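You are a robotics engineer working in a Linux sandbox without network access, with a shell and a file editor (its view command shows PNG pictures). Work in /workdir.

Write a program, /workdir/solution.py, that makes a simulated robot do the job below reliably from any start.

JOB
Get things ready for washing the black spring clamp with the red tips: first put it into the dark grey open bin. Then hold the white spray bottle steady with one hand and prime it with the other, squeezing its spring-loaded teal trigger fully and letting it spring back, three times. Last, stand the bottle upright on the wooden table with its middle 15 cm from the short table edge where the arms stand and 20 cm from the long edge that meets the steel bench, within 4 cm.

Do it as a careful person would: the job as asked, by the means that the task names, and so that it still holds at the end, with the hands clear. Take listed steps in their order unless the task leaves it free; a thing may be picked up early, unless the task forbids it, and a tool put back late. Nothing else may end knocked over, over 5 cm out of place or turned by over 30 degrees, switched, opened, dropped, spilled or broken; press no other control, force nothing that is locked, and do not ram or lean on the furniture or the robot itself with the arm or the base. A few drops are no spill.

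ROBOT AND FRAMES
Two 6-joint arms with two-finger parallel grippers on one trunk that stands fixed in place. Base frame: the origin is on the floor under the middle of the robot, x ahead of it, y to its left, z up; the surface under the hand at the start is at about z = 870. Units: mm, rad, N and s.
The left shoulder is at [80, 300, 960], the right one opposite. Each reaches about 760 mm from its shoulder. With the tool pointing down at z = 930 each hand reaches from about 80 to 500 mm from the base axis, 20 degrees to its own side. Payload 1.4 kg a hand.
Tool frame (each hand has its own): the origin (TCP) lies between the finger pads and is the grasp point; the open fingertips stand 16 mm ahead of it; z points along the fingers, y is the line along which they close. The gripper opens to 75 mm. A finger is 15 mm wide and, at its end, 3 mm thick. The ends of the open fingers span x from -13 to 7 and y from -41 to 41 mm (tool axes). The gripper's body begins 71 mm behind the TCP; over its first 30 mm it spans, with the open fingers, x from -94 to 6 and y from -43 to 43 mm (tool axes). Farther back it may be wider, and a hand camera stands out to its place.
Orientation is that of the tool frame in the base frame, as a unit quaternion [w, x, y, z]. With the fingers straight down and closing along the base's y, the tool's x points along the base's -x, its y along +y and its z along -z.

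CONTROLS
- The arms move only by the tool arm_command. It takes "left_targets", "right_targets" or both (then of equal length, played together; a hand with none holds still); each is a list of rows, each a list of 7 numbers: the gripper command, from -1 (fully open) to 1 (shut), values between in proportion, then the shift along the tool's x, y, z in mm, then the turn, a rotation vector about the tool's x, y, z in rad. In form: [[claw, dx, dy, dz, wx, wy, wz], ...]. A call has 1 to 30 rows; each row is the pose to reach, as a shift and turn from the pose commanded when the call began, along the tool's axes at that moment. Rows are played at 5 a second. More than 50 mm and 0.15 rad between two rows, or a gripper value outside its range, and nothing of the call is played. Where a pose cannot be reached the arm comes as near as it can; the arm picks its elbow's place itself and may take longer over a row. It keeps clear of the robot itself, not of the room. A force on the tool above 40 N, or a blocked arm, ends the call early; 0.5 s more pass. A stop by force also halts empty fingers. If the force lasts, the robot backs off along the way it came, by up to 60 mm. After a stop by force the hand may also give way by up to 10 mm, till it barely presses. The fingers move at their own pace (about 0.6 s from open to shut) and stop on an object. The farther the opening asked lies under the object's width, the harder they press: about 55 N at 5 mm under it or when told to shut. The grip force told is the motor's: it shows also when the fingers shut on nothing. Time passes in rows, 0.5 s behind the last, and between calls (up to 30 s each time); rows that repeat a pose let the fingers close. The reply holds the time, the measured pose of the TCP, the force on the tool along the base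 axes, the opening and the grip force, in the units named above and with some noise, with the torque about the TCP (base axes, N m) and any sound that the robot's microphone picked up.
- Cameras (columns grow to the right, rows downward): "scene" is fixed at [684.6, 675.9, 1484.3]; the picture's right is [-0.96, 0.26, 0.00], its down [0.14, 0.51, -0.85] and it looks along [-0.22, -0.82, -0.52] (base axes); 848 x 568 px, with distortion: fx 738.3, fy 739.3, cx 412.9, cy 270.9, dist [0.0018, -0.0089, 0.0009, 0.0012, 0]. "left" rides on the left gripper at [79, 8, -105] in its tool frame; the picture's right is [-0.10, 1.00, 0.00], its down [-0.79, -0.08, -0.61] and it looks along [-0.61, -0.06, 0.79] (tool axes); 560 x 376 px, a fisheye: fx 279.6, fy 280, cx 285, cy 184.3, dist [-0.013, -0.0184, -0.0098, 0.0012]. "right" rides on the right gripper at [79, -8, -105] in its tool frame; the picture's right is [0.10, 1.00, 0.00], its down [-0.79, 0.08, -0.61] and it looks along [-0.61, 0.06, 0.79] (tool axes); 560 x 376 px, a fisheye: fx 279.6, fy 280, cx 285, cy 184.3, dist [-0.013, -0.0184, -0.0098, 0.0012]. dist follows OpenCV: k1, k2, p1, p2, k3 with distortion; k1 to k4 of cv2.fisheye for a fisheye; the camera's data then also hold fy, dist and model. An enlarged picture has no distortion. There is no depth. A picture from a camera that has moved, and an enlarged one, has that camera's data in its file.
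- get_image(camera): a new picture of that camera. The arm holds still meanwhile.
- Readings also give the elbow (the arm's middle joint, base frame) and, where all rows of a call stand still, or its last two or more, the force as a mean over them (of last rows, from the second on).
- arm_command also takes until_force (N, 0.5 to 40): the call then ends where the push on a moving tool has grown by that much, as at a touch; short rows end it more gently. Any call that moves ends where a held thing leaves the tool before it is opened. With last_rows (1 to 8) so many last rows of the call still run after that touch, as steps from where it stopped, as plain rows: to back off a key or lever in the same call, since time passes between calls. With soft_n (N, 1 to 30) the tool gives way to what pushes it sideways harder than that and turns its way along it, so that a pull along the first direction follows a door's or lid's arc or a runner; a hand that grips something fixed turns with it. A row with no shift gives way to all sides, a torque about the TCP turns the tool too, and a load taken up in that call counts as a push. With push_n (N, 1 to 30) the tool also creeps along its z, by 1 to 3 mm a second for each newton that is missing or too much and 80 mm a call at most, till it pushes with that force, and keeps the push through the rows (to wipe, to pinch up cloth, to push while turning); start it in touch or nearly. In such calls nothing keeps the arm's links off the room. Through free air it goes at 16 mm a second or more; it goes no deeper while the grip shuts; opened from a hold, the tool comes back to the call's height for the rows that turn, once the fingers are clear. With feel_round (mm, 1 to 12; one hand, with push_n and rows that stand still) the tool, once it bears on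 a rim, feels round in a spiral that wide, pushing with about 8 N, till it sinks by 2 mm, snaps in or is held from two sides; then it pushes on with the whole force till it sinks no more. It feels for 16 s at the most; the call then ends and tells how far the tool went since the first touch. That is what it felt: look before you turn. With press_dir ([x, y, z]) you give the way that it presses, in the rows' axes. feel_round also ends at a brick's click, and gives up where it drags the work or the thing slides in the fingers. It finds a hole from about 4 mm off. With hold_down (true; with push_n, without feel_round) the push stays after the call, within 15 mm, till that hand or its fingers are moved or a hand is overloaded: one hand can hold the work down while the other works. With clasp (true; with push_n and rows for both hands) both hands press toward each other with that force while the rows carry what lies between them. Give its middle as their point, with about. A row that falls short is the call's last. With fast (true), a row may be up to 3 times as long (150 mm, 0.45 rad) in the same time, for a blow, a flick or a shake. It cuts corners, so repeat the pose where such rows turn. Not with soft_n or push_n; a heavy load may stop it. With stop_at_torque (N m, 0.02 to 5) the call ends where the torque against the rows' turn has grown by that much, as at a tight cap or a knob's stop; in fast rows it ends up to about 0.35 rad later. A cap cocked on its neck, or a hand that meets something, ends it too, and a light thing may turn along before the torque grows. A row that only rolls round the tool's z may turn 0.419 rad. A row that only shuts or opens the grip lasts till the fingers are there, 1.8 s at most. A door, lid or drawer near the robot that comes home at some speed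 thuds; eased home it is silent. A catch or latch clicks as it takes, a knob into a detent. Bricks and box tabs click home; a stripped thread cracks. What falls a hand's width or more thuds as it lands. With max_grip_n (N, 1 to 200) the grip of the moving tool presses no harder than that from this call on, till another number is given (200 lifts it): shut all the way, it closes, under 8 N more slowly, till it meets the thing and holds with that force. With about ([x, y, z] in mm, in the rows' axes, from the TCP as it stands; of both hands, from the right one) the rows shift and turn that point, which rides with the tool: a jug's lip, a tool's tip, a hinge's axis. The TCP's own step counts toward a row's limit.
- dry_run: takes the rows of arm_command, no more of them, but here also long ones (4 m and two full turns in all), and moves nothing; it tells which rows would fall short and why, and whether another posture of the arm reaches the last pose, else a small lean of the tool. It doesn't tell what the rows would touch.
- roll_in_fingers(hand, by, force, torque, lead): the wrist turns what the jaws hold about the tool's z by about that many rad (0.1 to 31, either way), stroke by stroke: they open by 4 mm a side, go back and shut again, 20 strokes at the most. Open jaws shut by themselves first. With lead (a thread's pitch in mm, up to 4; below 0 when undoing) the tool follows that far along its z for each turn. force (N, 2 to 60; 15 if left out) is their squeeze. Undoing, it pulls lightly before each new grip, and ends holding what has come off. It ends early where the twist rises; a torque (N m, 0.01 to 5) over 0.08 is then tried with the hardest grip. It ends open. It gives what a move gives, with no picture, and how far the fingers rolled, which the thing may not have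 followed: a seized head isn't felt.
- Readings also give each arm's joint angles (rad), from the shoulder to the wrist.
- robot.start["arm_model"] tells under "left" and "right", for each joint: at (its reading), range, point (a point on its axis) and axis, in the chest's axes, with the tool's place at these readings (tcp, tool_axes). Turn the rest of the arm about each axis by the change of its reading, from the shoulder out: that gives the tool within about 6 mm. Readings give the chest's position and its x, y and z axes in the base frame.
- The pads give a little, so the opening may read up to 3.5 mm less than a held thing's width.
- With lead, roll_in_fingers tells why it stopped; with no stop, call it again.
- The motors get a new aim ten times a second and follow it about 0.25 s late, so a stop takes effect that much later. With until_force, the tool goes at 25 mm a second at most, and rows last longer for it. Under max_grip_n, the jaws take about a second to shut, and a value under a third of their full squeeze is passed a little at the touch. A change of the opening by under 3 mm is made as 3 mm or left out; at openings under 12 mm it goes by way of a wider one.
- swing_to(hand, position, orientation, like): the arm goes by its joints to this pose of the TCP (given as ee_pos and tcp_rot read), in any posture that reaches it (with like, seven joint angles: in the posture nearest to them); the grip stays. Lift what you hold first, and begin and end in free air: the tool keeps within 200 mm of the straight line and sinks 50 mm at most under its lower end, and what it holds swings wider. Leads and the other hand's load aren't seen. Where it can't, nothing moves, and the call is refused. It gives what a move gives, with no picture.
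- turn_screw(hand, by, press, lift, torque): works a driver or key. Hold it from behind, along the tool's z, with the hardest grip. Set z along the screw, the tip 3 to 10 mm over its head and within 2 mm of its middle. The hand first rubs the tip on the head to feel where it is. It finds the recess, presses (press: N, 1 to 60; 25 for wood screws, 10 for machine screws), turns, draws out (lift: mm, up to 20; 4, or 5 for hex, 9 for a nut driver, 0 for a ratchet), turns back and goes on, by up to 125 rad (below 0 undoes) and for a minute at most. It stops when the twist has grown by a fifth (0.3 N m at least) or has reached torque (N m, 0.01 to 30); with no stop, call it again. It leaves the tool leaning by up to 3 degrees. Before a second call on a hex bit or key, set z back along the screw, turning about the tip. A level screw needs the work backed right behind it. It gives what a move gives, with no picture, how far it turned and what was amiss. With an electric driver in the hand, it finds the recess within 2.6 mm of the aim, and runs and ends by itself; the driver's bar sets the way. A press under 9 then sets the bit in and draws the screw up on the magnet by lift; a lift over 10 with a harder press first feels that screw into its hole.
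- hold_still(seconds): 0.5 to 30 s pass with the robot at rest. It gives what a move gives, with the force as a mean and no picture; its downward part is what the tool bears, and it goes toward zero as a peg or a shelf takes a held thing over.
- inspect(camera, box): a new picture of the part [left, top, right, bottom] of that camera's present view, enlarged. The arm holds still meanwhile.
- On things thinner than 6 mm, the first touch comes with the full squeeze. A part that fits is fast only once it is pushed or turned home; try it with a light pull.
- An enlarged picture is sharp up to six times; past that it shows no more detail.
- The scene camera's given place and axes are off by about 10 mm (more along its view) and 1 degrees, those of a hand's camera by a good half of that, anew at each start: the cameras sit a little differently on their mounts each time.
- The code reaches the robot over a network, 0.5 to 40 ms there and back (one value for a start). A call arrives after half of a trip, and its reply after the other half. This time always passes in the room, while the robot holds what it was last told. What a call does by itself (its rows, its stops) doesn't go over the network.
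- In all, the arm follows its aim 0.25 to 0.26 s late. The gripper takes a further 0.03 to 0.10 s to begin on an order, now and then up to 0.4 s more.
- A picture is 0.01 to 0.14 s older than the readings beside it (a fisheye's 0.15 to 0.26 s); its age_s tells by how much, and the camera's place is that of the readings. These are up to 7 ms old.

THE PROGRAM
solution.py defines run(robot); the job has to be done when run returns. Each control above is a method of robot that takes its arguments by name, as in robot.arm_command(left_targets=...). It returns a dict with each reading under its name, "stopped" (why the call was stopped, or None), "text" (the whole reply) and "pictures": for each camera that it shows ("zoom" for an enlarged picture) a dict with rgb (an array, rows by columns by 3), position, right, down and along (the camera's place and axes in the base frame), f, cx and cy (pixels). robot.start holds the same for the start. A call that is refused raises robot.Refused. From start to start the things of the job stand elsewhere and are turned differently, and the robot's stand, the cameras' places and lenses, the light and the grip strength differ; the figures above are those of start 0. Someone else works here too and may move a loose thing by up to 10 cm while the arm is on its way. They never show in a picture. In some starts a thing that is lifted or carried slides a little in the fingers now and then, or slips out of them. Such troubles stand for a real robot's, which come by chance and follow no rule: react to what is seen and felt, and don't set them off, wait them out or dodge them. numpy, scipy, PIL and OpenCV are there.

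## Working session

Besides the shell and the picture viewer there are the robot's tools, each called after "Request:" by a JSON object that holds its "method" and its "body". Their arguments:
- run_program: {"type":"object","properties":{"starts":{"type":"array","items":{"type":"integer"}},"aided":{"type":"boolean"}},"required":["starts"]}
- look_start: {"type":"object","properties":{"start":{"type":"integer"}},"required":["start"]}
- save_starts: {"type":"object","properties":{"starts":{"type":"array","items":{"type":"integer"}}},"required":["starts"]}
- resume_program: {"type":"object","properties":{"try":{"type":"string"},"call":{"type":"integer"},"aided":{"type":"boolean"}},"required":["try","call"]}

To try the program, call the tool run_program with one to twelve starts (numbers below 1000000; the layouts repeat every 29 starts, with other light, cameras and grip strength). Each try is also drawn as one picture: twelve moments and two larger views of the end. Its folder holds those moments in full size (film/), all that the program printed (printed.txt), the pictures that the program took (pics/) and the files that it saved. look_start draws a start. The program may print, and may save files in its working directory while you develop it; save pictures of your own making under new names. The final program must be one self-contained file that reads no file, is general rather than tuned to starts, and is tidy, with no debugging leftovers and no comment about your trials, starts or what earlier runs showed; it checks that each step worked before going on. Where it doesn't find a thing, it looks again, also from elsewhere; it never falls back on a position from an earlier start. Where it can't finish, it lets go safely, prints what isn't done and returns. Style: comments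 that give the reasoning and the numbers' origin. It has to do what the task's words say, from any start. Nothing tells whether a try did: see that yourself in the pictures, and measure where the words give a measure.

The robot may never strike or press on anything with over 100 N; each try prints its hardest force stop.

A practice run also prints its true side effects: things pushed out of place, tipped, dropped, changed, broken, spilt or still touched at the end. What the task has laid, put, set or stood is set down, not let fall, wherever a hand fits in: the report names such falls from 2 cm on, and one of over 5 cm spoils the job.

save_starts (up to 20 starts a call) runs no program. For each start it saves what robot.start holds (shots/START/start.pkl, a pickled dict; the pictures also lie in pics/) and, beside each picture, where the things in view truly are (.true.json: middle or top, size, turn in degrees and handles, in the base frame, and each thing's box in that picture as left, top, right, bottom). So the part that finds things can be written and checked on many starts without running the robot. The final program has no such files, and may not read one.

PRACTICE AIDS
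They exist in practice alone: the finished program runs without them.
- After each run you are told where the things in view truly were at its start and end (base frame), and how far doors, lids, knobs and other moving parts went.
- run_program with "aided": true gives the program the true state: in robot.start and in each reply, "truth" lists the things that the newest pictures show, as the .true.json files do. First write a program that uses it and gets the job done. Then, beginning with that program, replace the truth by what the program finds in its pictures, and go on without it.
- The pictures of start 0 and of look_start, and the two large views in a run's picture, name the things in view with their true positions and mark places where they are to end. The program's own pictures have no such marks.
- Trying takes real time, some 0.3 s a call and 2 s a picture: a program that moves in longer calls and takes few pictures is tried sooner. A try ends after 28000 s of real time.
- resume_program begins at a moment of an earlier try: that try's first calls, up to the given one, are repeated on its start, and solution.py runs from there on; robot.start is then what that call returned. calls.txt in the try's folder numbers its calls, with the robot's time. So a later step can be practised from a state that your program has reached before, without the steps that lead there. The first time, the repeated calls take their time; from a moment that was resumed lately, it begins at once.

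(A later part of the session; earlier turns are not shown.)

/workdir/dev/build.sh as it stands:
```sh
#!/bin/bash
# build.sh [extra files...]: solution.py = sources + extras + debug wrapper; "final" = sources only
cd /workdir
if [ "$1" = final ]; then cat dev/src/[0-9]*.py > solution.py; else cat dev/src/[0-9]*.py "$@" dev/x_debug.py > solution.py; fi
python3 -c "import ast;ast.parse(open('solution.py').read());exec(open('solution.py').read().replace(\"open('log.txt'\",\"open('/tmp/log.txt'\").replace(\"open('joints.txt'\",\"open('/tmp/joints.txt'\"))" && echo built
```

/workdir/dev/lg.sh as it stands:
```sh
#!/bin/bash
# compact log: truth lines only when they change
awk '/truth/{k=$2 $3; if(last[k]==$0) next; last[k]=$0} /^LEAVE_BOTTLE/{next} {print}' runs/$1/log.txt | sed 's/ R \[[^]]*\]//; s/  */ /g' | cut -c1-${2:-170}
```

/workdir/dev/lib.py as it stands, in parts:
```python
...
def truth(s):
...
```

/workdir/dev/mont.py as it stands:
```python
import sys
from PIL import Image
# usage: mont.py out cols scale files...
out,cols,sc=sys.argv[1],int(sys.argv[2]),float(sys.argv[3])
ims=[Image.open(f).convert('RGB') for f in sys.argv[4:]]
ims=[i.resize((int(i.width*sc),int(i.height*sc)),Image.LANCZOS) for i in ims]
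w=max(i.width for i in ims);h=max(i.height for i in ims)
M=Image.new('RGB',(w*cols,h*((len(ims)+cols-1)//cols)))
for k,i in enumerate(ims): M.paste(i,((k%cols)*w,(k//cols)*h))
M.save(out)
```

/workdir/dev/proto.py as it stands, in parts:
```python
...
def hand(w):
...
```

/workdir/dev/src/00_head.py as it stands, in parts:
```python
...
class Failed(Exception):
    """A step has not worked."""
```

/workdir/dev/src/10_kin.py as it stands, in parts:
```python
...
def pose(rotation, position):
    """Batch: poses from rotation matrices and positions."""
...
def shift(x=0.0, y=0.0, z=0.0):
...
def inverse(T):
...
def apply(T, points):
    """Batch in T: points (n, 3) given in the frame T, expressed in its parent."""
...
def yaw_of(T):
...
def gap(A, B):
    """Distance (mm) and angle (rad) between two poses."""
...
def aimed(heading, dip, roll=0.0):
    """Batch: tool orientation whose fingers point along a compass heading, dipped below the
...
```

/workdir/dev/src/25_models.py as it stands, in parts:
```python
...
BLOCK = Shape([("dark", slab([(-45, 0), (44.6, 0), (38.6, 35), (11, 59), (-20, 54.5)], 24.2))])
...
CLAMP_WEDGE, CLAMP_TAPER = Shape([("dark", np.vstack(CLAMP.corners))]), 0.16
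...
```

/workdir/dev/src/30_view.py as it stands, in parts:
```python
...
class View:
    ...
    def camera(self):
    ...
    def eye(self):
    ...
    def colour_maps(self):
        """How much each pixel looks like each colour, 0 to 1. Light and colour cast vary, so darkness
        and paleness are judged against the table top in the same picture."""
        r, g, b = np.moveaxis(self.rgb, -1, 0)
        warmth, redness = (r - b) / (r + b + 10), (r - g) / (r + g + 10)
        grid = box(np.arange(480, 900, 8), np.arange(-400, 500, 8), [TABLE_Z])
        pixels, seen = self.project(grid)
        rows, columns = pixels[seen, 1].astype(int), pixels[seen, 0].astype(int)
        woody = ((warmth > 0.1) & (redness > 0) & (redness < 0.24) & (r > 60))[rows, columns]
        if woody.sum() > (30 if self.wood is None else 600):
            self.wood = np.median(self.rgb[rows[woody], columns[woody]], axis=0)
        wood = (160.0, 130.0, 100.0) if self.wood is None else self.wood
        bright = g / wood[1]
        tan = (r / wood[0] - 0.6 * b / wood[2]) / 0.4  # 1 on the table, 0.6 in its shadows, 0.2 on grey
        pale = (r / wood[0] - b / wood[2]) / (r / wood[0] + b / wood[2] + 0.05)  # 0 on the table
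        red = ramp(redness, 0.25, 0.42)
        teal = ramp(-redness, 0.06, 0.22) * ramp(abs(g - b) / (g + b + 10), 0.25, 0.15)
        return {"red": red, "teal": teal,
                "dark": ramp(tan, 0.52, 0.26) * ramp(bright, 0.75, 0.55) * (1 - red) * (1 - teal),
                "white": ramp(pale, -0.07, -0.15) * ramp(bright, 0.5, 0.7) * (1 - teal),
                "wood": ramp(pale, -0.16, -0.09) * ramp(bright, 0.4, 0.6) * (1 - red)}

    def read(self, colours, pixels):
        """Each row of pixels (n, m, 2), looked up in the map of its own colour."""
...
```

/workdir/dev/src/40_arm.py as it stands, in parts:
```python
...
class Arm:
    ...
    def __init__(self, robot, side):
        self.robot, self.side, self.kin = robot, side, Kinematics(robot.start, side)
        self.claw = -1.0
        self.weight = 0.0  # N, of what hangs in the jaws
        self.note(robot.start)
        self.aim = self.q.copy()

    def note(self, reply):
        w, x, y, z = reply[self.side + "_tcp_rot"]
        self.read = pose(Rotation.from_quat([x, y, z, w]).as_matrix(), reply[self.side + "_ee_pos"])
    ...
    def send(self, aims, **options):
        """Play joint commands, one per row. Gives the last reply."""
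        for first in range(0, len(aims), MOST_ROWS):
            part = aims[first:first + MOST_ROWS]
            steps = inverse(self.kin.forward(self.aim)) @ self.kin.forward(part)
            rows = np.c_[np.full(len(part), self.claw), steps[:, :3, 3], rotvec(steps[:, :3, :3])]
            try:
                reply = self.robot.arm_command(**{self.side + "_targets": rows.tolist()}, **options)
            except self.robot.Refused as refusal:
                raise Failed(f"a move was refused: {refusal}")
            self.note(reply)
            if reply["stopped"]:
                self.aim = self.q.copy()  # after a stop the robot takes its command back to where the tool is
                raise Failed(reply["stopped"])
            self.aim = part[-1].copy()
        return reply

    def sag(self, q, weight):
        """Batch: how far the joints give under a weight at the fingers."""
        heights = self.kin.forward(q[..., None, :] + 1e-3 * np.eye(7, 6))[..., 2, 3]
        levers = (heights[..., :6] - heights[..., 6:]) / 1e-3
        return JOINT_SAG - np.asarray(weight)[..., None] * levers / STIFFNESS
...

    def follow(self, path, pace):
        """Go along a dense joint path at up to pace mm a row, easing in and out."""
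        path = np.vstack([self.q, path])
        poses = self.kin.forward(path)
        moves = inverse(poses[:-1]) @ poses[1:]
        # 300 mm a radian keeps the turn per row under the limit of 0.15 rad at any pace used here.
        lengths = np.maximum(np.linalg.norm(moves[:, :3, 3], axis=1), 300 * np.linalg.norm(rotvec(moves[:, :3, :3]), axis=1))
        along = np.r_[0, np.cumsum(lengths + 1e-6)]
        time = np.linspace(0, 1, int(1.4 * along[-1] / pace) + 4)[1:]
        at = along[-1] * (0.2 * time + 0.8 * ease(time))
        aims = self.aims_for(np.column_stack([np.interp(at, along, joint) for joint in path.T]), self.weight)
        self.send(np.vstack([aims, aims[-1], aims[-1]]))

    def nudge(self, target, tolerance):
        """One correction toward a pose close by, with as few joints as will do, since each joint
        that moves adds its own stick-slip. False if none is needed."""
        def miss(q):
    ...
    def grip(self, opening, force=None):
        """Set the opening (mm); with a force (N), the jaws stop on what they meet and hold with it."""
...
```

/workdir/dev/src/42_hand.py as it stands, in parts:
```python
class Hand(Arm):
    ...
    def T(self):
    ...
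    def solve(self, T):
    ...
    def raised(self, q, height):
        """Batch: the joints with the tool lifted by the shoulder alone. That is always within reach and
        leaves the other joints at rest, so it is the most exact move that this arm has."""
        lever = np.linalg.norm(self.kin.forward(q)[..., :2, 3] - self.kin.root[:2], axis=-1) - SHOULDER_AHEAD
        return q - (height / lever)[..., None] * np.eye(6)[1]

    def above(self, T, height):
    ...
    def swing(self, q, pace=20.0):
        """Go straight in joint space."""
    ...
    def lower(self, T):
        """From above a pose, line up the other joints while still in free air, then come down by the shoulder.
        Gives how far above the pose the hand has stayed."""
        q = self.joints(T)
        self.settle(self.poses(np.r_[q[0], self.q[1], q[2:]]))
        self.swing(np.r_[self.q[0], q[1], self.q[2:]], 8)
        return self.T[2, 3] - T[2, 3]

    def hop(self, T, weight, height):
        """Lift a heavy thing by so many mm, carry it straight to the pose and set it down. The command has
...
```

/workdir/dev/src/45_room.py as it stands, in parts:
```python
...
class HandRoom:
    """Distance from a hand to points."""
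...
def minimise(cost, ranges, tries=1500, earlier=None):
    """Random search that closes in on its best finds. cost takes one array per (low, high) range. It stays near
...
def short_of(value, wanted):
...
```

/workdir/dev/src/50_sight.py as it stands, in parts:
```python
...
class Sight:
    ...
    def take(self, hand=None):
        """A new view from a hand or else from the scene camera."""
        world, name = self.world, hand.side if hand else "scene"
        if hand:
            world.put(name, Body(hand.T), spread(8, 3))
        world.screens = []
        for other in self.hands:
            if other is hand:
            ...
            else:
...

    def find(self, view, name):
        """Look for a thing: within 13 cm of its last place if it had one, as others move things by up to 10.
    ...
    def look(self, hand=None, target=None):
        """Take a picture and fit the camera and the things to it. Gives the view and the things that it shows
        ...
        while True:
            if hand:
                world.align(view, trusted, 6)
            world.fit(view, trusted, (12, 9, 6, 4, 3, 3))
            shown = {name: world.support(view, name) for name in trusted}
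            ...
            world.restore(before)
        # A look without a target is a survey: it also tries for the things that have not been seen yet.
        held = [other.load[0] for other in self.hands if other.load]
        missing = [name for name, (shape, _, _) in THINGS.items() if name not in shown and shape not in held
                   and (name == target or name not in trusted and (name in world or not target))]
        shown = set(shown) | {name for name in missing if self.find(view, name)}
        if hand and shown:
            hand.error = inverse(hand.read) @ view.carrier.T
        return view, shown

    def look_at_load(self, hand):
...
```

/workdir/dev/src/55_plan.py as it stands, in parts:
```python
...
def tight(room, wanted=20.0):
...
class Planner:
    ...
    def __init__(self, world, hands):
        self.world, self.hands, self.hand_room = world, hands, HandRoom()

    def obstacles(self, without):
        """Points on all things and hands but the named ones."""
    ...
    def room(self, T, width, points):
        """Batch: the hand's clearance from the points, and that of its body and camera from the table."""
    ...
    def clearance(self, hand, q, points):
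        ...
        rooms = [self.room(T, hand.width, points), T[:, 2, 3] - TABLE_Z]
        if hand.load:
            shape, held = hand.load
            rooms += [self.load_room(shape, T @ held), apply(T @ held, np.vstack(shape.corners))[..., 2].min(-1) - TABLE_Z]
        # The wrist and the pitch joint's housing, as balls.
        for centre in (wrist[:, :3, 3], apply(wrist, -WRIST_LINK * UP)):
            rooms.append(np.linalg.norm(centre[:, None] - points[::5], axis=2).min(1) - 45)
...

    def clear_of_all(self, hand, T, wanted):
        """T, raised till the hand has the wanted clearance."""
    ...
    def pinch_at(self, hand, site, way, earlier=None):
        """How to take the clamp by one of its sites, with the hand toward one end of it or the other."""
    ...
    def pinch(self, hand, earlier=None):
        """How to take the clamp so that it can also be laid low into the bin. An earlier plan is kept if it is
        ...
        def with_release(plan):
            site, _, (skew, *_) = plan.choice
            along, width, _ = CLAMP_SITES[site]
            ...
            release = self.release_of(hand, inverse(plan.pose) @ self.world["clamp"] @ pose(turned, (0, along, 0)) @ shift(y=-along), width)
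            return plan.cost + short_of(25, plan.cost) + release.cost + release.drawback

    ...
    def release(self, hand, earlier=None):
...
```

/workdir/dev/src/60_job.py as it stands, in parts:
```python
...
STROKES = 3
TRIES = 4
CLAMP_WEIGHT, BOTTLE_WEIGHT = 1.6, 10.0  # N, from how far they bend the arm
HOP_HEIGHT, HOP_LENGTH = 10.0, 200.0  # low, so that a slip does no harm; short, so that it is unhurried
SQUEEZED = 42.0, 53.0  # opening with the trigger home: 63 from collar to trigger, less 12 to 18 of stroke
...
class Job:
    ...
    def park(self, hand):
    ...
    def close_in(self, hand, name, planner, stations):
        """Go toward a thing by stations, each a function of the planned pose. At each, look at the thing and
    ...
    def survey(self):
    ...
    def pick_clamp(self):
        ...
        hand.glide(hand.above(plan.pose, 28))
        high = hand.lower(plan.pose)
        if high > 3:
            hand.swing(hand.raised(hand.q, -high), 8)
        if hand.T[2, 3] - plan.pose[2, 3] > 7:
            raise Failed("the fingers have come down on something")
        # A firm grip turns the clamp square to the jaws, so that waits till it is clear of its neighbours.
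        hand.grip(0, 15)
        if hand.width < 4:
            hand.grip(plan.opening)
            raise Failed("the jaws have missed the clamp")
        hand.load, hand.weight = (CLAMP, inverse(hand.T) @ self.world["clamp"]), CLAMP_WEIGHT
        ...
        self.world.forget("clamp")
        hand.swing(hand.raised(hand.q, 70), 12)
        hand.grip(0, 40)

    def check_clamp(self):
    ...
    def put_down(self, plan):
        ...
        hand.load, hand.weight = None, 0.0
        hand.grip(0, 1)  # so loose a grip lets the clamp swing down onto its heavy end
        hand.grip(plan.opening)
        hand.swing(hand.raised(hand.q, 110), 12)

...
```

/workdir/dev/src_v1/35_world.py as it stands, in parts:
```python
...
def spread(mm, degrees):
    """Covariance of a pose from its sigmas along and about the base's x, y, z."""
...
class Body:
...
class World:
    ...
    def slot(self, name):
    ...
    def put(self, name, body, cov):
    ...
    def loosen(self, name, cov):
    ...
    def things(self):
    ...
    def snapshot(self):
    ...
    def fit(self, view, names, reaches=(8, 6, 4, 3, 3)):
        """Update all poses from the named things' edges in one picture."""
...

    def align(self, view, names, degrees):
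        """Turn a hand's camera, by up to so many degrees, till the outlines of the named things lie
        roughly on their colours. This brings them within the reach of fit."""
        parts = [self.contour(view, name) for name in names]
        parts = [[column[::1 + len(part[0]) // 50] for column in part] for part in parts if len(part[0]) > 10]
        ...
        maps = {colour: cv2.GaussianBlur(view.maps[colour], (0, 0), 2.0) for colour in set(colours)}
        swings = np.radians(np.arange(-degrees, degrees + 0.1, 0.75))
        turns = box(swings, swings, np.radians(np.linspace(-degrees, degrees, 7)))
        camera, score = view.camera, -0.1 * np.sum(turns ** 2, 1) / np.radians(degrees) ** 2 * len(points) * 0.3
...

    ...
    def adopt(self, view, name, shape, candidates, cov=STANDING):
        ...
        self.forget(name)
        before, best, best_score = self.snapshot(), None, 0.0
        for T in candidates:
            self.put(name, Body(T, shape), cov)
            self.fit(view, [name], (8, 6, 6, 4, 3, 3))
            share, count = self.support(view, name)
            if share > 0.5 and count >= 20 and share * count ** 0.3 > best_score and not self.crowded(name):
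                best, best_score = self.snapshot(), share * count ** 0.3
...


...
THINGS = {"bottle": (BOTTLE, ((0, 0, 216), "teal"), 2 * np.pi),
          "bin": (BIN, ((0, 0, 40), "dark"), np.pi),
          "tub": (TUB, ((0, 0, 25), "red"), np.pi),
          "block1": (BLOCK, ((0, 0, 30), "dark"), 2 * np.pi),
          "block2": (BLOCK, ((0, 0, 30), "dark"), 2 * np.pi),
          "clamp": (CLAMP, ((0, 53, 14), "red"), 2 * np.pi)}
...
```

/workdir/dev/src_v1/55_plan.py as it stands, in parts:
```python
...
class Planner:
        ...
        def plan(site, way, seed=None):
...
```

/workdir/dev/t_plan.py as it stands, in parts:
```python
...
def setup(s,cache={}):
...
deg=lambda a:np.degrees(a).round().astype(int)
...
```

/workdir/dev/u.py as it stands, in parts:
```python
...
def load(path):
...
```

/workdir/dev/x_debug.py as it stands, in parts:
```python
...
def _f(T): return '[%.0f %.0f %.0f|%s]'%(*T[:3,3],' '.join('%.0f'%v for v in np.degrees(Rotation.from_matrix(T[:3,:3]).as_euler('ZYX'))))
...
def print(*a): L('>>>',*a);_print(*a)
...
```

View /tmp/m.png

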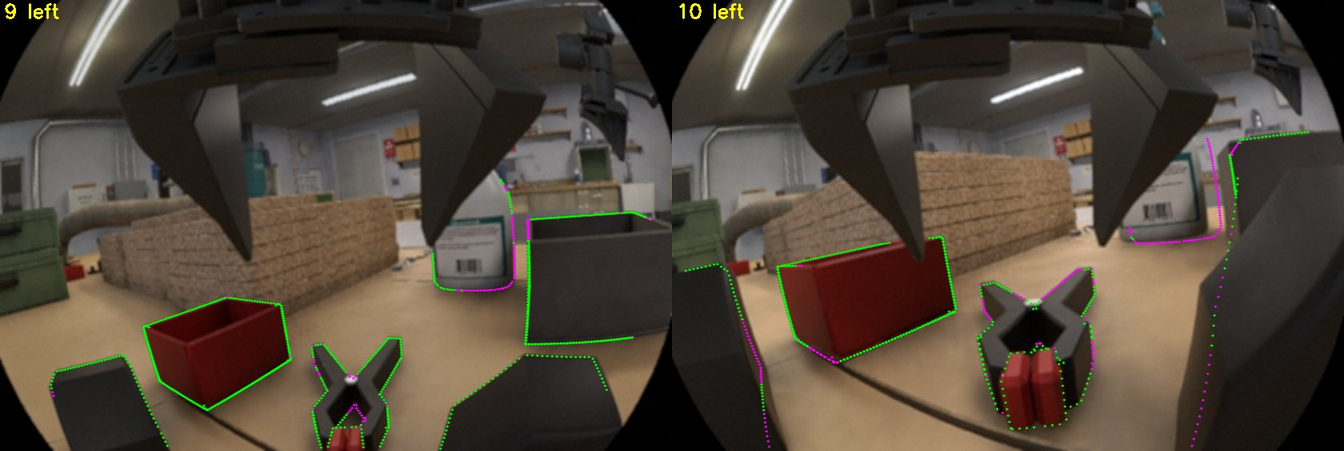

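```bash
cd /workdir; python3 - <<'E'
import re
def sub(f,a,b):
    f='dev/src/'+f;s=open(f).read();assert s.count(a)==1,(f,a,s.count(a));open(f,'w').write(s.replace(a,b))
# wood reference
sub('30_view.py','''        woody = ((warmth > 0.1) & (redness > 0) & (redness < 0.24) & (r > 60))[rows, columns]
        if woody.sum() > (30 if self.wood is None else 600):
            self.wood = np.median(self.rgb[rows[woody], columns[woody]], axis=0)
''','''        woody = ((warmth > 0.1) & (redness > 0) & (redness < 0.24) & (r > 60))[rows, columns]
        samples = self.rgb[rows[woody], columns[woody]]
        # Dark things look brown in the light from the table, so only the brighter samples count.
        samples = samples[samples[:, 1] > 0.7 * np.percentile(np.r_[0, samples[:, 1]], 92)]
        if len(samples) > (30 if self.wood is None else 150):
            self.wood = np.median(samples, axis=0)
''')
# command tracking
sub('40_arm.py','''        self.aim = self.q.copy()

    def note''','''        self.aim = self.q.copy()
        self.doubt = 0.5  # the share of a joint's next miss that is put down to an error in aim

    def note''')
sub('40_arm.py','''            if reply["stopped"]:
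                self.aim = self.q.copy()  # after a stop the robot takes its command back to where the tool is
                raise Failed(reply["stopped"])
            self.aim = part[-1].copy()
''','''            self.aim = part[-1].copy()
            if reply["stopped"] or "out of reach" in reply["text"]:
                # The robot has taken its command back to about where the tool is.
                self.aim, self.doubt = self.q.copy(), 0.8
            if reply["stopped"]:
                raise Failed(reply["stopped"])
''')
sub('40_arm.py','''    def follow(self, path, pace):
        """Go along a dense joint path at up to pace mm a row, easing in and out."""''','''    def follow(self, path, pace, free=True):
        """Go along a dense joint path at up to pace mm a row, easing in and out. free: it ends in free air."""''')
sub('40_arm.py','''        self.send(np.vstack([aims, aims[-1], aims[-1]]))
''','''        self.send(np.vstack([aims, aims[-1], aims[-1]]))
        if free:
            self.aim += self.doubt * (self.q - path[-1]) * (np.ptp(path, axis=0) > 1e-4)
            self.doubt = max(0.25, 0.6 * self.doubt)
''')
sub('42_hand.py','''        self.swing(np.r_[self.q[0], q[1], self.q[2:]], 8)
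        return self.T[2, 3] - T[2, 3]
''','''        self.follow(np.linspace(self.q, np.r_[self.q[0], q[1], self.q[2:]], 20)[1:], 8, free=False)
        for _ in range(2):
            high = self.T[2, 3] - T[2, 3]
            if high > 2.5:  # the shoulder already bears against its friction, so it follows any further step
                self.send(self.raised(self.aim, -min(high, 12) * np.array([0.5, 1, 1, 1])))
        return self.T[2, 3] - T[2, 3]
''')
sub('42_hand.py','''        return q - (height / lever)[..., None] * np.eye(6)[1]''','''        return q - np.asarray(height / lever)[..., None] * np.eye(6)[1]''')
# persistent hand pose
sub('50_sight.py','''        if hand:
            world.put(name, Body(hand.T), spread(8, 3))
''','''        if hand and name in world:
            # The readings' error changes with the posture, by some 3 mm and a degree over a short way.
            distance, angle = gap(world[name], hand.T)
            way = min(distance + 200 * angle, 400)
            world.bodies[name].T = hand.T
            world.loosen(name, spread(2 + 0.015 * way, 0.5 + 0.004 * way))
        elif hand:
            world.put(name, Body(hand.T), spread(8, 3))
''')
sub('50_sight.py','''                world.align(view, trusted, 6)
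''','''                world.align(view, trusted, hand.side)
''')
sub('50_sight.py','''        # A look without a target is a survey: it also tries for the things that have not been seen yet.
        held = [other.load[0] for other in self.hands if other.load]
        missing = [name for name, (shape, _, _) in THINGS.items() if name not in shown and shape not in held
                   and (name == target or name not in trusted and (name in world or not target))]
        shown = set(shown) | {name for name in missing if self.find(view, name)}
        if hand and shown:
            hand.error = inverse(hand.read) @ view.carrier.T
        return view, shown
''','''        # A hand on its way to a target sees too little of the other things to find them. It leaves them to the
        # scene camera.
        held = [other.load[0] for other in self.hands if other.load]
        missing = [name for name, (shape, _, _) in THINGS.items() if name not in shown and shape not in held
                   and (name == target or name not in trusted and not (hand and target))]
        astray = set(world.things()) - set(trusted) - set(missing)
        shown = set(shown) | {name for name in missing if self.find(view, name)}
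        if hand and shown:
            hand.error = inverse(hand.read) @ view.carrier.T
        if astray:
            self.look()
        return view, shown
''')
sub('35_world.py','''    def align(self, view, names, degrees):
        """Turn a hand's camera, by up to so many degrees, till the outlines of the named things lie
        roughly on their colours. This brings them within the reach of fit."""
''','''    def align(self, view, names, side):
        """Turn a hand's camera, as far as its pose is in doubt, till the outlines of the named things lie
        roughly on their colours. This brings them within the reach of fit."""
        degrees = np.clip(2 * np.degrees(np.sqrt(self.cov.diagonal()[self.slot(side)[3:]].max())), 2.25, 6)
''')
sub('35_world.py','''        swings = np.radians(np.arange(-degrees, degrees + 0.1, 0.75))
''','''        swings = np.radians(0.75 * np.arange(-(degrees // 0.75), degrees // 0.75 + 1))
''')
# job
sub('60_job.py','TRIES = 4','TRIES = 7')
sub('60_job.py','1.6, 10.0','1.0, 10.0')
sub('60_job.py','''        high = hand.lower(plan.pose)
        if high > 3:
            hand.swing(hand.raised(hand.q, -high), 8)
        if hand.T[2, 3] - plan.pose[2, 3] > 7:
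            raise Failed("the fingers have come down on something")
        # A firm grip turns the clamp square to the jaws, so that waits till it is clear of its neighbours.
        hand.grip(0, 15)
''','''        self.plan.tried.append(plan.choice[:2])
        if hand.lower(plan.pose) > 7:
            raise Failed("the fingers have come down on something")
        hand.grip(0, CLAMP_GRIP)
''')
sub('60_job.py','''        hand.swing(hand.raised(hand.q, 70), 12)
        hand.grip(0, 40)
''','''        hand.swing(hand.raised(hand.q, 70), 12)
''')
sub('60_job.py','''HOP_HEIGHT, HOP_LENGTH''','''CLAMP_GRIP = 40.0  # N; the fingertips have only a small patch of it to hold on to
HOP_HEIGHT, HOP_LENGTH''')
sub('60_job.py','''        hand.grip(0, 1)  # so loose a grip lets the clamp swing down onto its heavy end
''','')
sub('60_job.py','''        if hand.width < 4:
            hand.load, hand.weight = None, 0.0
        if hand.T''','''        if hand.load:
            hand.grip(0, CLAMP_GRIP)
            if hand.width < 4:
                hand.load, hand.weight = None, 0.0
        if hand.T''')
sub('55_plan.py','''        self.world, self.hands, self.hand_room = world, hands, HandRoom()
''','''        self.world, self.hands, self.hand_room = world, hands, HandRoom()
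        self.tried = []  # the pinches used so far, as (site, way): if another is needed, it is to be a new one
''')
sub('55_plan.py','''            return plan.cost + short_of(25, plan.cost) + release.cost + release.drawback''','''            return plan.cost + short_of(25, plan.cost) + release.cost + release.drawback + 6 * self.tried.count((site, way))''')
sub('55_plan.py','''            site, _, (skew, *_) = plan.choice''','''            site, way, (skew, *_) = plan.choice''')
E
export OMP_NUM_THREADS=1; sed -n 1,30p dev/t_scene.py; (timeout 560 python3 dev/t_scene.py $(seq 0 19) > /tmp/a.txt 2>&1 & timeout 560 python3 dev/t_scene.py $(seq 20 39) > /tmp/b.txt 2>&1; wait); cat /tmp/a.txt /tmp/b.txt | cut -c1-200
```

```text
exec(open('/workdir/dev/lib.py').read())
def screens(st):
    out=[]
    for side in('left','right'):
        K=Kinematics(st,side);F=K.links(K.from_readings(st[side+'_joint angles']))
        out+=list(zip(LINKS,map(Body,F[:3])))+[(hand_shape(75,12),Body(F[3]))]
    return [(a,b,np.eye(4)) for a,b in out]
def scene_world(p,scr):
    W=World();W.screens=scr;cam=Body(camera_pose(p));W.put('scene',cam,spread(10,1));v=View(p,cam,np.eye(4))
    for n,(sh,key,per) in THINGS.items():
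        W.adopt(v,n,sh,W.search(v,sh,key,per,WORK_AREA))
    W.fit(v,W.things(),(4,3,3))
    return W,v
def compare(W,v,tr):
    if 'block1' in W and (np.linalg.norm(W['block1'][:2,3]-tr['block1'][:2,3])>80):
        tr=dict(tr);tr['block1'],tr['block2']=tr['block2'],tr['block1']
    ref=np.median([W[n][:2,3]-tr[n][:2,3] for n in W.things()],0);o=f'off {ref.round()} '
    for n in list(THINGS):
        if n not in W: o+=f'| {n[:2]} MISSING ';continue
        d=W[n][:2,3]-tr[n][:2,3]-ref;a=np.degrees(wrap(yaw_of(W[n])-yaw_of(tr[n]),THINGS[n][2] if n in THINGS else 6.3))
        s,c=W.support(v,n)
        o+=f'| {n[:2]} {d[0]:.0f},{d[1]:.0f},{a:.0f} {s*100:.0f}% '
    return o
if __name__=='__main__':
  for s in map(int,sys.argv[1:]):
    st=start(s);t=time.time();W,v=scene_world(st['pictures']['scene'],screens(st))
    print(s,compare(W,v,truth(s)),'%.1fs'%(time.time()-t),flush=True)
    save(f'/tmp/ov{s}.png',overlay(W,v,2))
0 off [-2. 12.] | bo 0,-3,-0 95% | bi -0,0,0 98% | tu 2,0,0 91% | bl -0,1,-0 98% | bl -27,-703,10 62% | cl 1,-0,0 93%  8.2s
1 off [ -1. -11.] | bo -0,-0,-1 91% | bi 0,0,0 91% | tu 1,-1,1 92% | bl -0,1,0 100% | bl -31,-677,10 67% | cl 0,0,-0 92%  7.6s
2 off [ 10. -24.] | bo -5,-1,-1 97% | bi -4,-1,-1 98% | tu 2,-0,-0 98% | bl -1,2,0 100% | bl 2,1,-1 100% | cl 1,0,-0 90%  10.3s
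3 off [ -9. -10.] | bo 3,-6,0 93% | bi -0,-2,1 98% | tu 1,1,0 97% | bl -1,-0,0 99% | bl -0,2,0 90% | cl 0,0,0 88%  9.3s
4 off [-18.  16.] | bo -4,-3,-1 91% | bi -3,1,-1 95% | tu 1,-1,-1 98% | bl 2,0,-1 98% | bl -1,2,-1 98% | cl 1,-0,-1 92%  10.3s
5 off [ 4. 20.] | bo 3,-4,0 92% | bi 0,-4,1 97% | tu 1,3,1 99% | bl -3,-1,1 100% | bl -2,3,1 100% | cl -0,1,1 95%  8.6s
6 off [22.  6.] | bo 6,-6,2 82% | bi 1,-2,0 96% | tu 0,2,1 98% | bl -5,3,1 100% | bl MISSING | cl -2,0,1 88%  9.7s
7 off [ 15. -10.] | bo 0,-3,1 92% | bi -1,-1,-0 97% | tu 1,0,-0 98% | bl -0,2,0 100% | bl MISSING | cl 0,0,0 87%  8.6s
8 off [ 1. -9.] | bo 3,-5,-0 89% | bi -0,-3,0 99% | tu 2,1,1 97% | bl -0,2,1 100% | bl -1,-0,0 98% | cl 0,0,1 93%  7.7s
9 off [11.  4.] | bo 7,-2,1 94% | bi 2,-2,1 99% | tu 0,3,1 100% | bl -2,-1,1 100% | bl -3,2,0 85% | cl -0,1,1 90%  8.4s
10 off [23. 28.] | bo -1,-5,-0 89% | bi -4,-5,1 99% | tu 3,2,0 100% | bl -2,0,1 100% | bl 3,4,0 99% | cl 1,-0,-0 89%  9.0s
11 off [4. 1.] | bo 2,-5,0 90% | bi 0,-1,1 98% | tu 1,1,1 97% | bl -1,-0,1 94% | bl -1,3,0 100% | cl -0,0,0 91%  8.6s
12 off [27. 17.] | bo -3,-3,-0 94% | bi -4,-2,0 99% | tu 3,-0,0 98% | bl 2,1,-1 100% | bl -1,0,1 100% | cl 1,0,0 86%  9.0s
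13 off [19. -1.] | bo 4,-5,1 90% | bi 0,-2,1 98% | tu 0,2,0 98% | bl -2,0,-1 100% | bl MISSING | cl -0,0,1 91%  9.1s
14 off [ 12. -10.] | bo -0,-6,-1 92% | bi -3,-0,-0 82% | tu 2,-0,-0 100% | bl -1,2,-0 100% | bl 1,2,1 99% | cl 0,0,0 96%  10.3s
15 off [-19.  -2.] | bo 7,-2,0 96% | bi 2,-2,1 99% | tu 1,2,0 97% | bl -3,-1,1 100% | bl -2,3,1 100% | cl -1,1,1 96%  9.5s
16 off [ 6. -6.] | bo 2,-4,1 90% | bi -0,-1,-0 95% | tu 1,1,-0 99% | bl -0,1,1 96% | bl -1,-0,-0 99% | cl 0,0,0 86%  8.6s
17 off [9. 5.] | bo -2,-5,-0 96% | bi -3,-3,0 98% | tu 3,1,-1 99% | bl 2,2,0 100% | bl -1,-0,0 99% | cl 1,0,0 85%  8.9s
18 off [32. -7.] | bo -8,-4,-1 97% | bi -6,-2,-1 99% | tu 2,-1,-1 100% | bl -1,2,-0 98% | bl 3,1,-1 99% | cl 1,1,-1 90%  9.5s
19 off [  2. -16.] | bo -4,-7,-1 79% | bi -3,-0,-2 97% | tu 1,-1,-1 98% | bl 1,2,-1 99% | bl -1,4,-0 100% | cl 1,0,-1 86%  13.3s
20 off [5. 1.] | bo 0,-4,0 94% | bi -2,0,-0 98% | tu 1,-0,-0 88% | bl -1,1,-0 100% | bl MISSING | cl 0,0,-0 83%  8.4s
21 off [-13. -13.] | bo -5,-10,-1 95% | bi -3,-0,-2 98% | tu 2,-2,-1 98% | bl 2,1,-1 97% | bl -1,2,-1 99% | cl 1,0,-1 92%  8.9s
22 off [-7. 19.] | bo 4,-4,0 91% | bi 0,-1,1 99% | tu 2,2,1 97% | bl -2,-1,1 100% | bl -0,3,0 100% | cl -0,1,1 88%  12.2s
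23 off [21. -4.] | bo 4,-10,1 91% | bi -1,-5,0 87% | tu 2,1,1 99% | bl -2,3,1 100% | bl MISSING | cl 0,0,0 92%  11.4s
24 off [1. 5.] | bo 2,-5,-0 96% | bi -2,-4,1 95% | tu 1,3,1 97% | bl -1,4,1 97% | bl -1,-1,1 100% | cl 1,1,0 94%  9.2s
25 off [-13.  23.] | bo 4,-8,1 97% | bi 2,-4,-0 71% | tu 1,3,2 97% | bl -2,-1,1 100% | bl -1,4,0 96% | cl -1,1,1 90%  7.5s
26 off [18.  6.] | bo -1,-4,0 93% | bi -1,-2,0 100% | tu 4,1,-0 98% | bl -1,-1,0 99% | bl 2,2,0 100% | cl 1,1,0 98%  9.3s
27 off [22. 13.] | bo -2,-5,-0 94% | bi -3,-5,0 100% | tu 2,0,1 100% | bl -1,-0,0 100% | bl 2,2,-0 98% | cl 1,0,0 95%  10.0s
28 off [  4. -15.] | bo -1,-3,-0 94% | bi -3,1,0 99% | tu 1,0,-0 96% | bl 0,0,-1 100% | bl MISSING | cl 0,-1,1 95%  10.2s
29 off [-15.   9.] | bo 3,-3,0 96% | bi -1,-2,0 96% | tu 1,0,-0 83% | bl -1,0,0 100% | bl -0,1,-2 99% | cl 0,-0,1 97%  6.2s
30 off [-0. 16.] | bo 0,-2,-0 97% | bi -2,-2,0 92% | tu 2,1,1 96% | bl -2,-1,-1 98% | bl -0,2,0 97% | cl 1,1,1 91%  10.4s
31 off [27. -6.] | bo -1,-4,-0 94% | bi -3,-4,-1 99% | tu 3,-0,-0 98% | bl -1,1,1 100% | bl 3,2,-1 99% | cl 1,0,-0 89%  9.0s
32 off [-17.  -3.] | bo -7,-6,-2 88% | bi -4,1,-1 97% | tu 1,-2,-1 97% | bl -0,3,-1 99% | bl 3,0,-0 96% | cl 0,-0,-1 93%  8.0s
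33 off [3. 2.] | bo -2,-5,-2 93% | bi -1,1,-1 94% | tu 2,-1,-0 78% | bl 1,0,-0 100% | bl -1,1,-0 98% | cl 1,-0,-0 89%  10.4s
34 off [29.  8.] | bo 5,-6,0 97% | bi 2,-2,1 97% | tu 1,2,1 100% | bl -3,3,1 98% | bl -3,-1,1 96% | cl -1,1,1 90%  9.6s
35 off [ 4. -3.] | bo 3,-4,1 91% | bi -0,-1,0 99% | tu 1,1,1 98% | bl -2,2,1 100% | bl MISSING | cl 0,0,1 85%  9.7s
36 off [  5. -21.] | bo 0,-5,1 76% | bi -1,-2,-1 90% | tu 1,0,0 98% | bl -1,2,0 100% | bl MISSING | cl 0,0,-0 92%  10.6s
37 off [11. 15.] | bo -2,-7,-0 96% | bi -3,-6,0 99% | tu 2,0,0 99% | bl -1,-0,1 100% | bl 2,3,-0 98% | cl 1,1,0 96%  8.7s
38 off [15. 10.] | bo -3,-4,-1 97% | bi -3,-1,-1 96% | tu 1,-1,-0 100% | bl -1,2,-1 100% | bl 1,1,0 96% | cl 1,1,-1 87%  8.4s
39 off [12. 13.] | bo -1,-4,0 93% | bi -2,-3,1 88% | tu 1,1,-0 100% | bl -0,0,0 100% | bl 1,2,-0 96% | cl 0,-0,-0 91%  7.3s
```

```bash
cd /workdir; python3 dev/mont.py /tmp/m.png 2 0.5 /tmp/ov0.png /tmp/ov1.png
```

```text
(no output)
```

View /tmp/m.png

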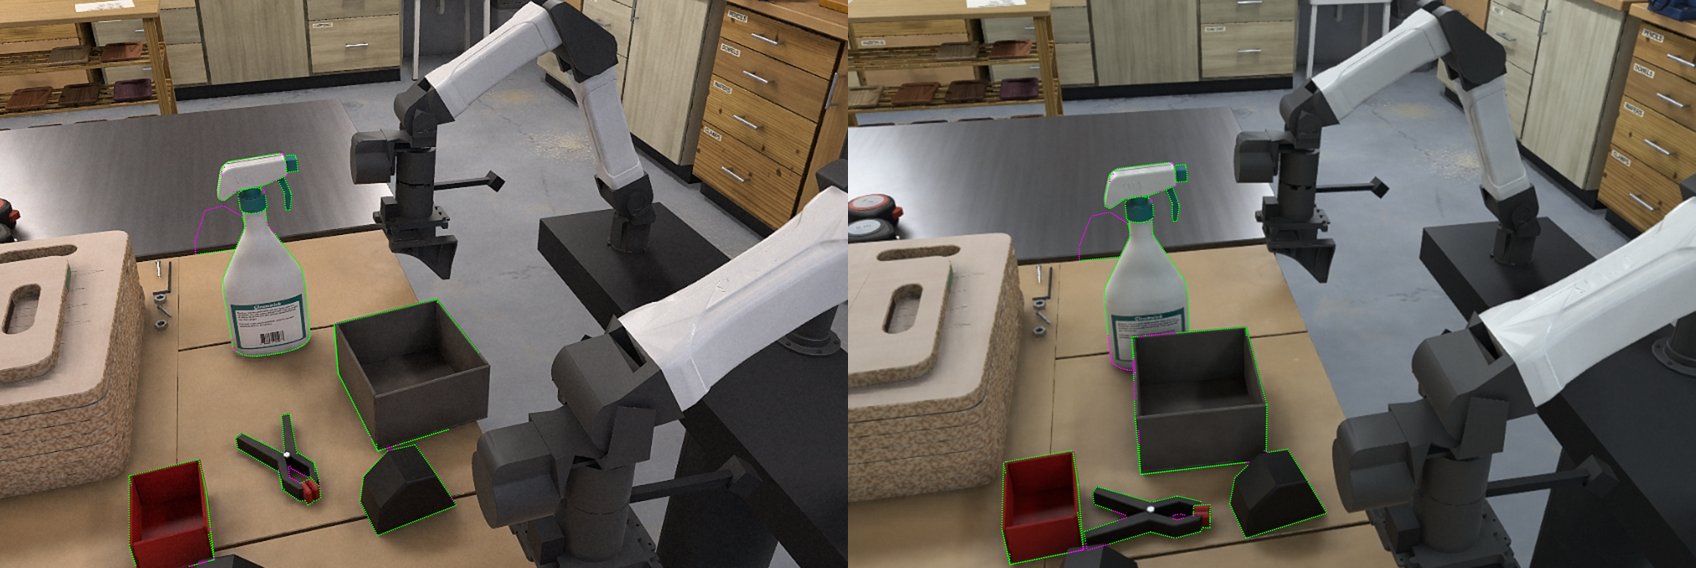

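```bash
cd /workdir; cat > dev/ed.py <<'E'
def sub(f,a,b):
    f='/workdir/dev/src/'+f;s=open(f).read();assert s.count(a)==1,(f,a,s.count(a));open(f,'w').write(s.replace(a,b))
E
python3 - <<'E'
exec(open('dev/ed.py').read())
sub('35_world.py','''        before, best, best_score = self.snapshot(), None, 0.0
''','''        before, best, best_score = self.snapshot(), None, 0.0
        enough = 0.75 if shape is BLOCK else 0.5  # any dark patch is a little like a block
''')
sub('35_world.py','if share > 0.5 and count >= 20','if share > enough and count >= 20')
E
cat > dev/t_lay.py <<'E'
exec(open('/workdir/dev/t_plan.py').read().split("if __name__")[0])
for s in map(int,sys.argv[1:]):
    L,R,P,W,tr=setup(s)
    print(s,{k:(*v[:2,3].round().astype(int).tolist(),int(np.degrees(yaw_of(v)))) for k,v in tr.items()})
    for site in range(len(CLAMP_SITES)):
      for way in(-1,1):
        p=P.pinch_at(L,site,way)
        if p.cost<150: print('  ',site,way,'%.0f'%p.cost,deg(p.choice[2][:3]),p.choice[2][3].round(),'rm %.0f re %.0f own %.0f'%(P.room(p.pose[None],p.opening,P.obstacles(["left","clamp"]))[0],L.solve(p.pose)[1],P.hand_room(p.pose[None],p.opening,apply(W['clamp'],CLAMP_WEDGE.cloud))[0]),deg(L.solve(p.pose)[0]))
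E
export OMP_NUM_THREADS=1; python3 dev/t_lay.py 5 24 14 9 20; python3 - <<'E'
exec(open('/workdir/dev/lib.py').read())
for s in range(29):
    t=truth(s);print(s,*[(k,*t[k][:2,3].round().astype(int).tolist(),int(np.degrees(yaw_of(t[k])))) for k in('clamp','bin')],t['table'][:2,3])
E
```

```text
5 {'clamp': (697, 165, 166), 'bin': (609, -32, 153), 'bottle': (670, -170, 180), 'table': (450, -450, 0), 'block1': (560, 200, 10), 'block2': (750, 285, 170), 'tub': (795, 175, 3)}
   0 -1 67 [-39 -10  40] 6.0 rm 5 re 9 own 2 [-17  65  36  39 -33 -46]
   0 1 56 [36 16 38] 5.0 rm 12 re 8 own 7 [-3 66 34 40 40 58]
   1 -1 78 [-40 -20  51] 6.0 rm 8 re 7 own 2 [-14  64  33  44 -18 -50]
   1 1 52 [34 15 36] 5.0 rm 7 re 9 own 7 [-4 66 35 40 42 58]
   2 -1 93 [-40 -23  55] 6.0 rm 4 re 8 own 3 [-14  64  33  44 -14 -53]
   2 1 50 [38 12 37] 0.0 rm 7 re 7 own 6 [-6 67 33 39 39 51]
   3 1 49 [37 14 38] 0.0 rm 10 re 8 own 7 [-7 66 34 39 38 52]
24 {'clamp': (692, 261, 170), 'bin': (536, 154, 16), 'bottle': (670, -70, 180), 'table': (450, -350, 0), 'block1': (560, 320, 10), 'block2': (750, 405, 170), 'tub': (795, 295, 3)}
   0 -1 77 [-36 -20  57] 6.0 rm 7 re 13 own 2 [ -3  60  39  44 -12 -49]
   0 1 58 [40 15 43] 5.0 rm 10 re 15 own 7 [ 4 61 42 41 36 59]
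   1 -1 61 [-32 -19  56] 6.0 rm 7 re 10 own 6 [ -5  61  36  47 -16 -54]
   1 1 49 [36 15 38] 2.0 rm 11 re 13 own 7 [ 5 63 39 42 42 61]
   2 -1 58 [-35 -17  54] 6.0 rm 8 re 8 own 6 [ -7  63  34  49 -18 -51]
   2 1 46 [35 14 40] 2.0 rm 16 re 8 own 7 [ 3 65 34 46 40 61]
   3 -1 65 [-32 -22  60] 5.0 rm 7 re 8 own 6 [ -6  63  34  50 -12 -56]
   3 1 44 [35 13 39] 0.0 rm 13 re 8 own 7 [ 2 65 34 45 41 60]
14 {'clamp': (806, 223, -3), 'bin': (613, 85, -170), 'bottle': (770, -20, 180), 'table': (550, -300, 0), 'block1': (660, 288, 10), 'block2': (850, 373, 170), 'tub': (895, 263, 3)}
9 {'clamp': (741, 264, 80), 'bin': (575, 37, -129), 'bottle': (720, -120, 180), 'table': (500, -400, 0), 'block1': (610, 269, 10), 'block2': (800, 354, 170), 'tub': (845, 244, 3)}
   0 -1 38 [-16  13  37] 1.0 rm 7 re 7 own 7 [-1 69 33 25 13 25]
   1 -1 16 [-13   5  38] 4.0 rm 7 re 7 own 8 [ 0 68 33 29 15 18]
   2 -1 9 [-12   2  38] 3.0 rm 7 re 15 own 10 [ 1 64 41 25 17 16]
   3 -1 9 [-10  -3  40] 0.0 rm 8 re 19 own 12 [ 1 61 45 26 18 12]
20 {'clamp': (741, 130, 80), 'bin': (599, -39, 4), 'bottle': (720, -170, 180), 'table': (500, -450, 0), 'block1': (610, 135, 10), 'block2': (800, 220, 170), 'tub': (845, 110, 3)}
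   0 -1 75 [-22  23  34] -3.0 rm 3 re 7 own 7 [-15  70  33  18   2  28]
   1 -1 44 [-18  17  36] 0.0 rm 7 re 7 own 9 [-15  69  33  22   0  21]
   2 -1 16 [-11   3  38] 5.0 rm 6 re 7 own 10 [-13  69  32  27   4   7]
   3 -1 10 [-8 -3 39] 3.0 rm 7 re 14 own 12 [-12  64  40  24   7   1]
0 ('clamp', 675, 61, 20) ('bin', 515, -19, 97) [ 450. -450.]
1 ('clamp', 691, 160, 80) ('bin', 625, 18, -92) [ 450. -400.]
2 ('clamp', 739, 220, 80) ('bin', 655, 3, 5) [ 450. -400.]
3 ('clamp', 691, 270, 80) ('bin', 563, 101, -136) [ 450. -400.]
4 ('clamp', 741, 270, 80) ('bin', 674, 130, 3) [ 450. -350.]
5 ('clamp', 697, 165, 166) ('bin', 609, -32, 153) [ 450. -450.]
6 ('clamp', 749, 220, 80) ('bin', 705, 44, 99) [ 450. -400.]
7 ('clamp', 747, 220, 80) ('bin', 699, 10, -2) [ 450. -400.]
8 ('clamp', 720, 220, 80) ('bin', 533, 10, -82) [ 450. -400.]
9 ('clamp', 741, 264, 80) ('bin', 575, 37, -129) [ 500. -400.]
10 ('clamp', 684, 140, 7) ('bin', 525, 12, 92) [ 450. -350.]
11 ('clamp', 764, 270, 80) ('bin', 677, 106, 35) [ 450. -350.]
12 ('clamp', 691, 178, 80) ('bin', 522, 24, -101) [ 450. -400.]
13 ('clamp', 691, 257, 80) ('bin', 610, 14, 86) [ 450. -400.]
14 ('clamp', 806, 223, -3) ('bin', 613, 85, -170) [ 550. -300.]
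15 ('clamp', 691, 208, 80) ('bin', 687, 12, 140) [ 450. -450.]
16 ('clamp', 691, 131, 80) ('bin', 632, -7, 2) [ 450. -450.]
17 ('clamp', 691, 268, 80) ('bin', 571, 108, 176) [ 450. -400.]
18 ('clamp', 691, 267, 80) ('bin', 649, 40, 160) [ 450. -400.]
19 ('clamp', 751, 220, 80) ('bin', 697, 69, -9) [ 450. -400.]
20 ('clamp', 741, 130, 80) ('bin', 599, -39, 4) [ 500. -450.]
21 ('clamp', 739, 170, 80) ('bin', 674, 30, 97) [ 450. -450.]
22 ('clamp', 691, 206, 80) ('bin', 674, 2, 36) [ 450. -450.]
23 ('clamp', 737, 170, 80) ('bin', 602, -12, -58) [ 450. -450.]
24 ('clamp', 692, 261, 170) ('bin', 536, 154, 16) [ 450. -350.]
25 ('clamp', 691, 274, 80) ('bin', 723, 48, 52) [ 450. -400.]
26 ('clamp', 694, 340, -126) ('bin', 691, 73, 52) [ 450. -400.]
27 ('clamp', 691, 264, 80) ('bin', 531, 28, 99) [ 450. -400.]
28 ('clamp', 725, 170, 80) ('bin', 572, 26, -172) [ 450. -450.]
```

```bash
cd /workdir; cat > /tmp/x_exp.py <<'E'

def drag_plan(self, hand, earlier=None, along=35, way=np.array([-85.,-35,0])):
    clamp, points = self.world["clamp"], self.obstacles([hand.side, "clamp"])
    place = apply(clamp, np.array([0, along, 19.0]))
    bearing = np.arctan2(*(place - hand.kin.root)[1::-1])
    def poses(heading, dip, roll):
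        R = aimed(bearing + heading, dip, roll)
        return pose(R, place - R @ [3, 0, 16])
    def cost(heading, dip, roll):
        T = poses(heading, dip, roll)
        return tight(hand.solve(T)[1], 15) + tight(np.min([self.room(shift(*s*way) @ T, 0, points) for s in (0,.5,1)],0))
    choice, least = minimise(cost, ((-0.6,0.6),(0.2,1.5),(-1.8,1.8)), 2000, earlier and earlier.choice)
    L(' drag',round(least),np.degrees(choice).round(),_f(poses(*choice)),hand.solve(poses(*choice))[1])
    return Plan(least, poses(*choice), 0, choice)

def run(robot):
    job=Job(robot);job.survey();hand=job.left
    way=np.array([-85.,-35,0])
    plan=job.close_in(hand,'clamp',lambda h,e=None:drag_plan(job.plan,h,e),(lambda T: job.plan.clear_of_all(hand, shift(z=50) @ T @ shift(z=-60), 28), lambda T: hand.above(T, 35)))
    hand.lower(plan.pose)
    hand.hop(shift(*way)@plan.pose,-4,-4)
    hand.swing(hand.raised(hand.q, 70), 12)
    job.park(hand);job.sight.look(target='clamp')
    job.plan.pinch(hand)
E
dev/build.sh /tmp/x_exp.py
```

```text
built
```

Request:
{"method": "run_program", "body": {"starts": [14], "aided": true}}

```text
start 14: the program ran to its end; ended at 28 s after 9 calls; force stops 0; side effects: none; picture: runs/027_start14/film.png
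truly, at the start (base frame, mm): spring clamp middle [806.0, 223.0, 879.0], turned -3.0 degrees; parts bin middle [613.0, 85.0, 910.0], turned -170.0 degrees; spray bottle middle [768.0, -20.0, 1005.0], turned 0.0 degrees; spray bottle trigger middle [731.0, -20.0, 1095.0], turned to -0.0 degrees (shut 0.0, open 20.0); work table middle [2100.0, 240.0, 435.0], turned 0.0 degrees; hold-down block middle [660.0, 288.0, 900.0], turned 10.0 degrees
truly, at the end (base frame, mm): spring clamp middle [806.0, 223.0, 879.0], turned -3.0 degrees; parts bin middle [613.0, 85.0, 910.0], turned -170.0 degrees; spray bottle middle [768.0, -20.0, 1005.0], turned 0.0 degrees; spray bottle trigger middle [731.0, -20.0, 1095.0], turned to -0.0 degrees (shut 0.0, open 20.0); work table middle [2100.0, 240.0, 435.0], turned 0.0 degrees; hold-down block middle [660.0, 288.0, 900.0], turned 10.0 degrees; hold-down block middle [850.0, 373.0, 900.0], turned 170.0 degrees; parts tub middle [895.0, 263.0, 895.0], turned 3.0 degrees
truly, parts that move: spray bottle trigger turns from 0 (shut) to 20 (open) degrees: -0 at the start, -0 to -0 on the way, -0 at the end
EXC  lambda T: hand.above(T, 35)))
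  File "solution.py", line 1447, in close_in
    raise Failed(f"the {hand.side} hand cannot get at the {name}")
<run_path>.Failed: the left hand cannot get at the clamp
```

```bash
cd /workdir; dev/lg.sh 027_start14 190
```

```text
SURVEY
 truth spring clamp [[806.0, 223.0, 879.0], -3.0, 0]
 truth spray bottle [[768.0, -20.0, 1005.0], 0.0, 0]
 look 1 scene None bo 93/232 bi 82/223 tu 100/128 bl 100/78 bl 99/80 cl 96/110 
 NEW bottle [781 -37 870|178 -0 0]
 NEW bin [622 74 870|10 0 -0]
 NEW tub [909 253 870|3 -0 0]
 NEW block1 [671 280 870|10 -0 0]
 NEW block2 [863 365 870|170 0 0]
 NEW clamp [818 213 870|-3 -0 -0]
 l #2 move 82 [405 300 967|179 15 179] miss [-0.9 0.3 -0. ] [ 0. -0. -0.1] F [ 1. -1. -0.] w 75.0
 r #3 move 85 [407 -297 969|-179 15 180] miss [0.2 0.7 3. ] [ 0.1 -0.4 0.1] F [4. 1. 2.] w 75.0
FIND_CORNER
 r #4 grip [0] w 0.0 gf 36.2 shift [-0.1 0.3 0.1] [-0. -0. 0.1]
 r #5 move 89 [409 -230 1028|-174 15 -180] miss [-1.2 -0.4 -2.1] [-0.1 0.4 -0.2] F [-3. -2. -3.] w 0.0
 look 2 right None bo 100/32 bi 92/224 tu 95/44 bl 100/32 bl 96/46 err [-0.4 -9.2 -5. ] [-1.6 1. -0.3] 
 NEW bottle [775 -28 870|175 -0 -0]
 corner [545 -308 870|-1 0 0] 0.67
 r #7 move 62 [412 -300 1031|-180 16 180] miss [ 1.5 -0.4 0.6] [ 0.1 -0.3 0.2] F [ 3. -0. 1.] w 0.0
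 l #8 move 144 [499 239 1059|171 25 -180] miss [-1.1 -0.6 -1.4] [-0.1 0.5 -0.4] F [-7. 2. -4.] w 75.0
 look 3 left None bo? 100/14 bi 96/363 tu 98/81 bl 100/96 bl 100/40 cl 96/101 err [ 2.8 -1.9 0.2] [-1.6 -0.9 0.2] 
 drag 167 [-14. 22. 59.] [801 255 896|85 29 115] 12.866679881426364
Traceback (most recent call last):
 File "solution.py", line 1806, in run
 try: _run(_Robot(robot))
 ~~~~^^^^^^^^^^^^^^^
 File "solution.py", line 1722, in run
 plan=job.close_in(hand,'clamp',lambda h,e=None:drag_plan(job.plan,h,e),(lambda T: job.plan.clear_of_all(hand, shift(z=50) @ T @ shift(z=-60), 28), lambda T: hand.above(T, 35)))
 File "solution.py", line 1447, in close_in
 raise Failed(f"the {hand.side} hand cannot get at the {name}")
<run_path>.Failed: the left hand cannot get at the clamp

>>> EXC lambda T: hand.above(T, 35)))
 File "solution.py", line 1447, in close_in
 raise Failed(f"the {hand.side} hand cannot get at the {name}")
<run_path>.Failed: the left hand cannot get at the clamp

cpu 17
```

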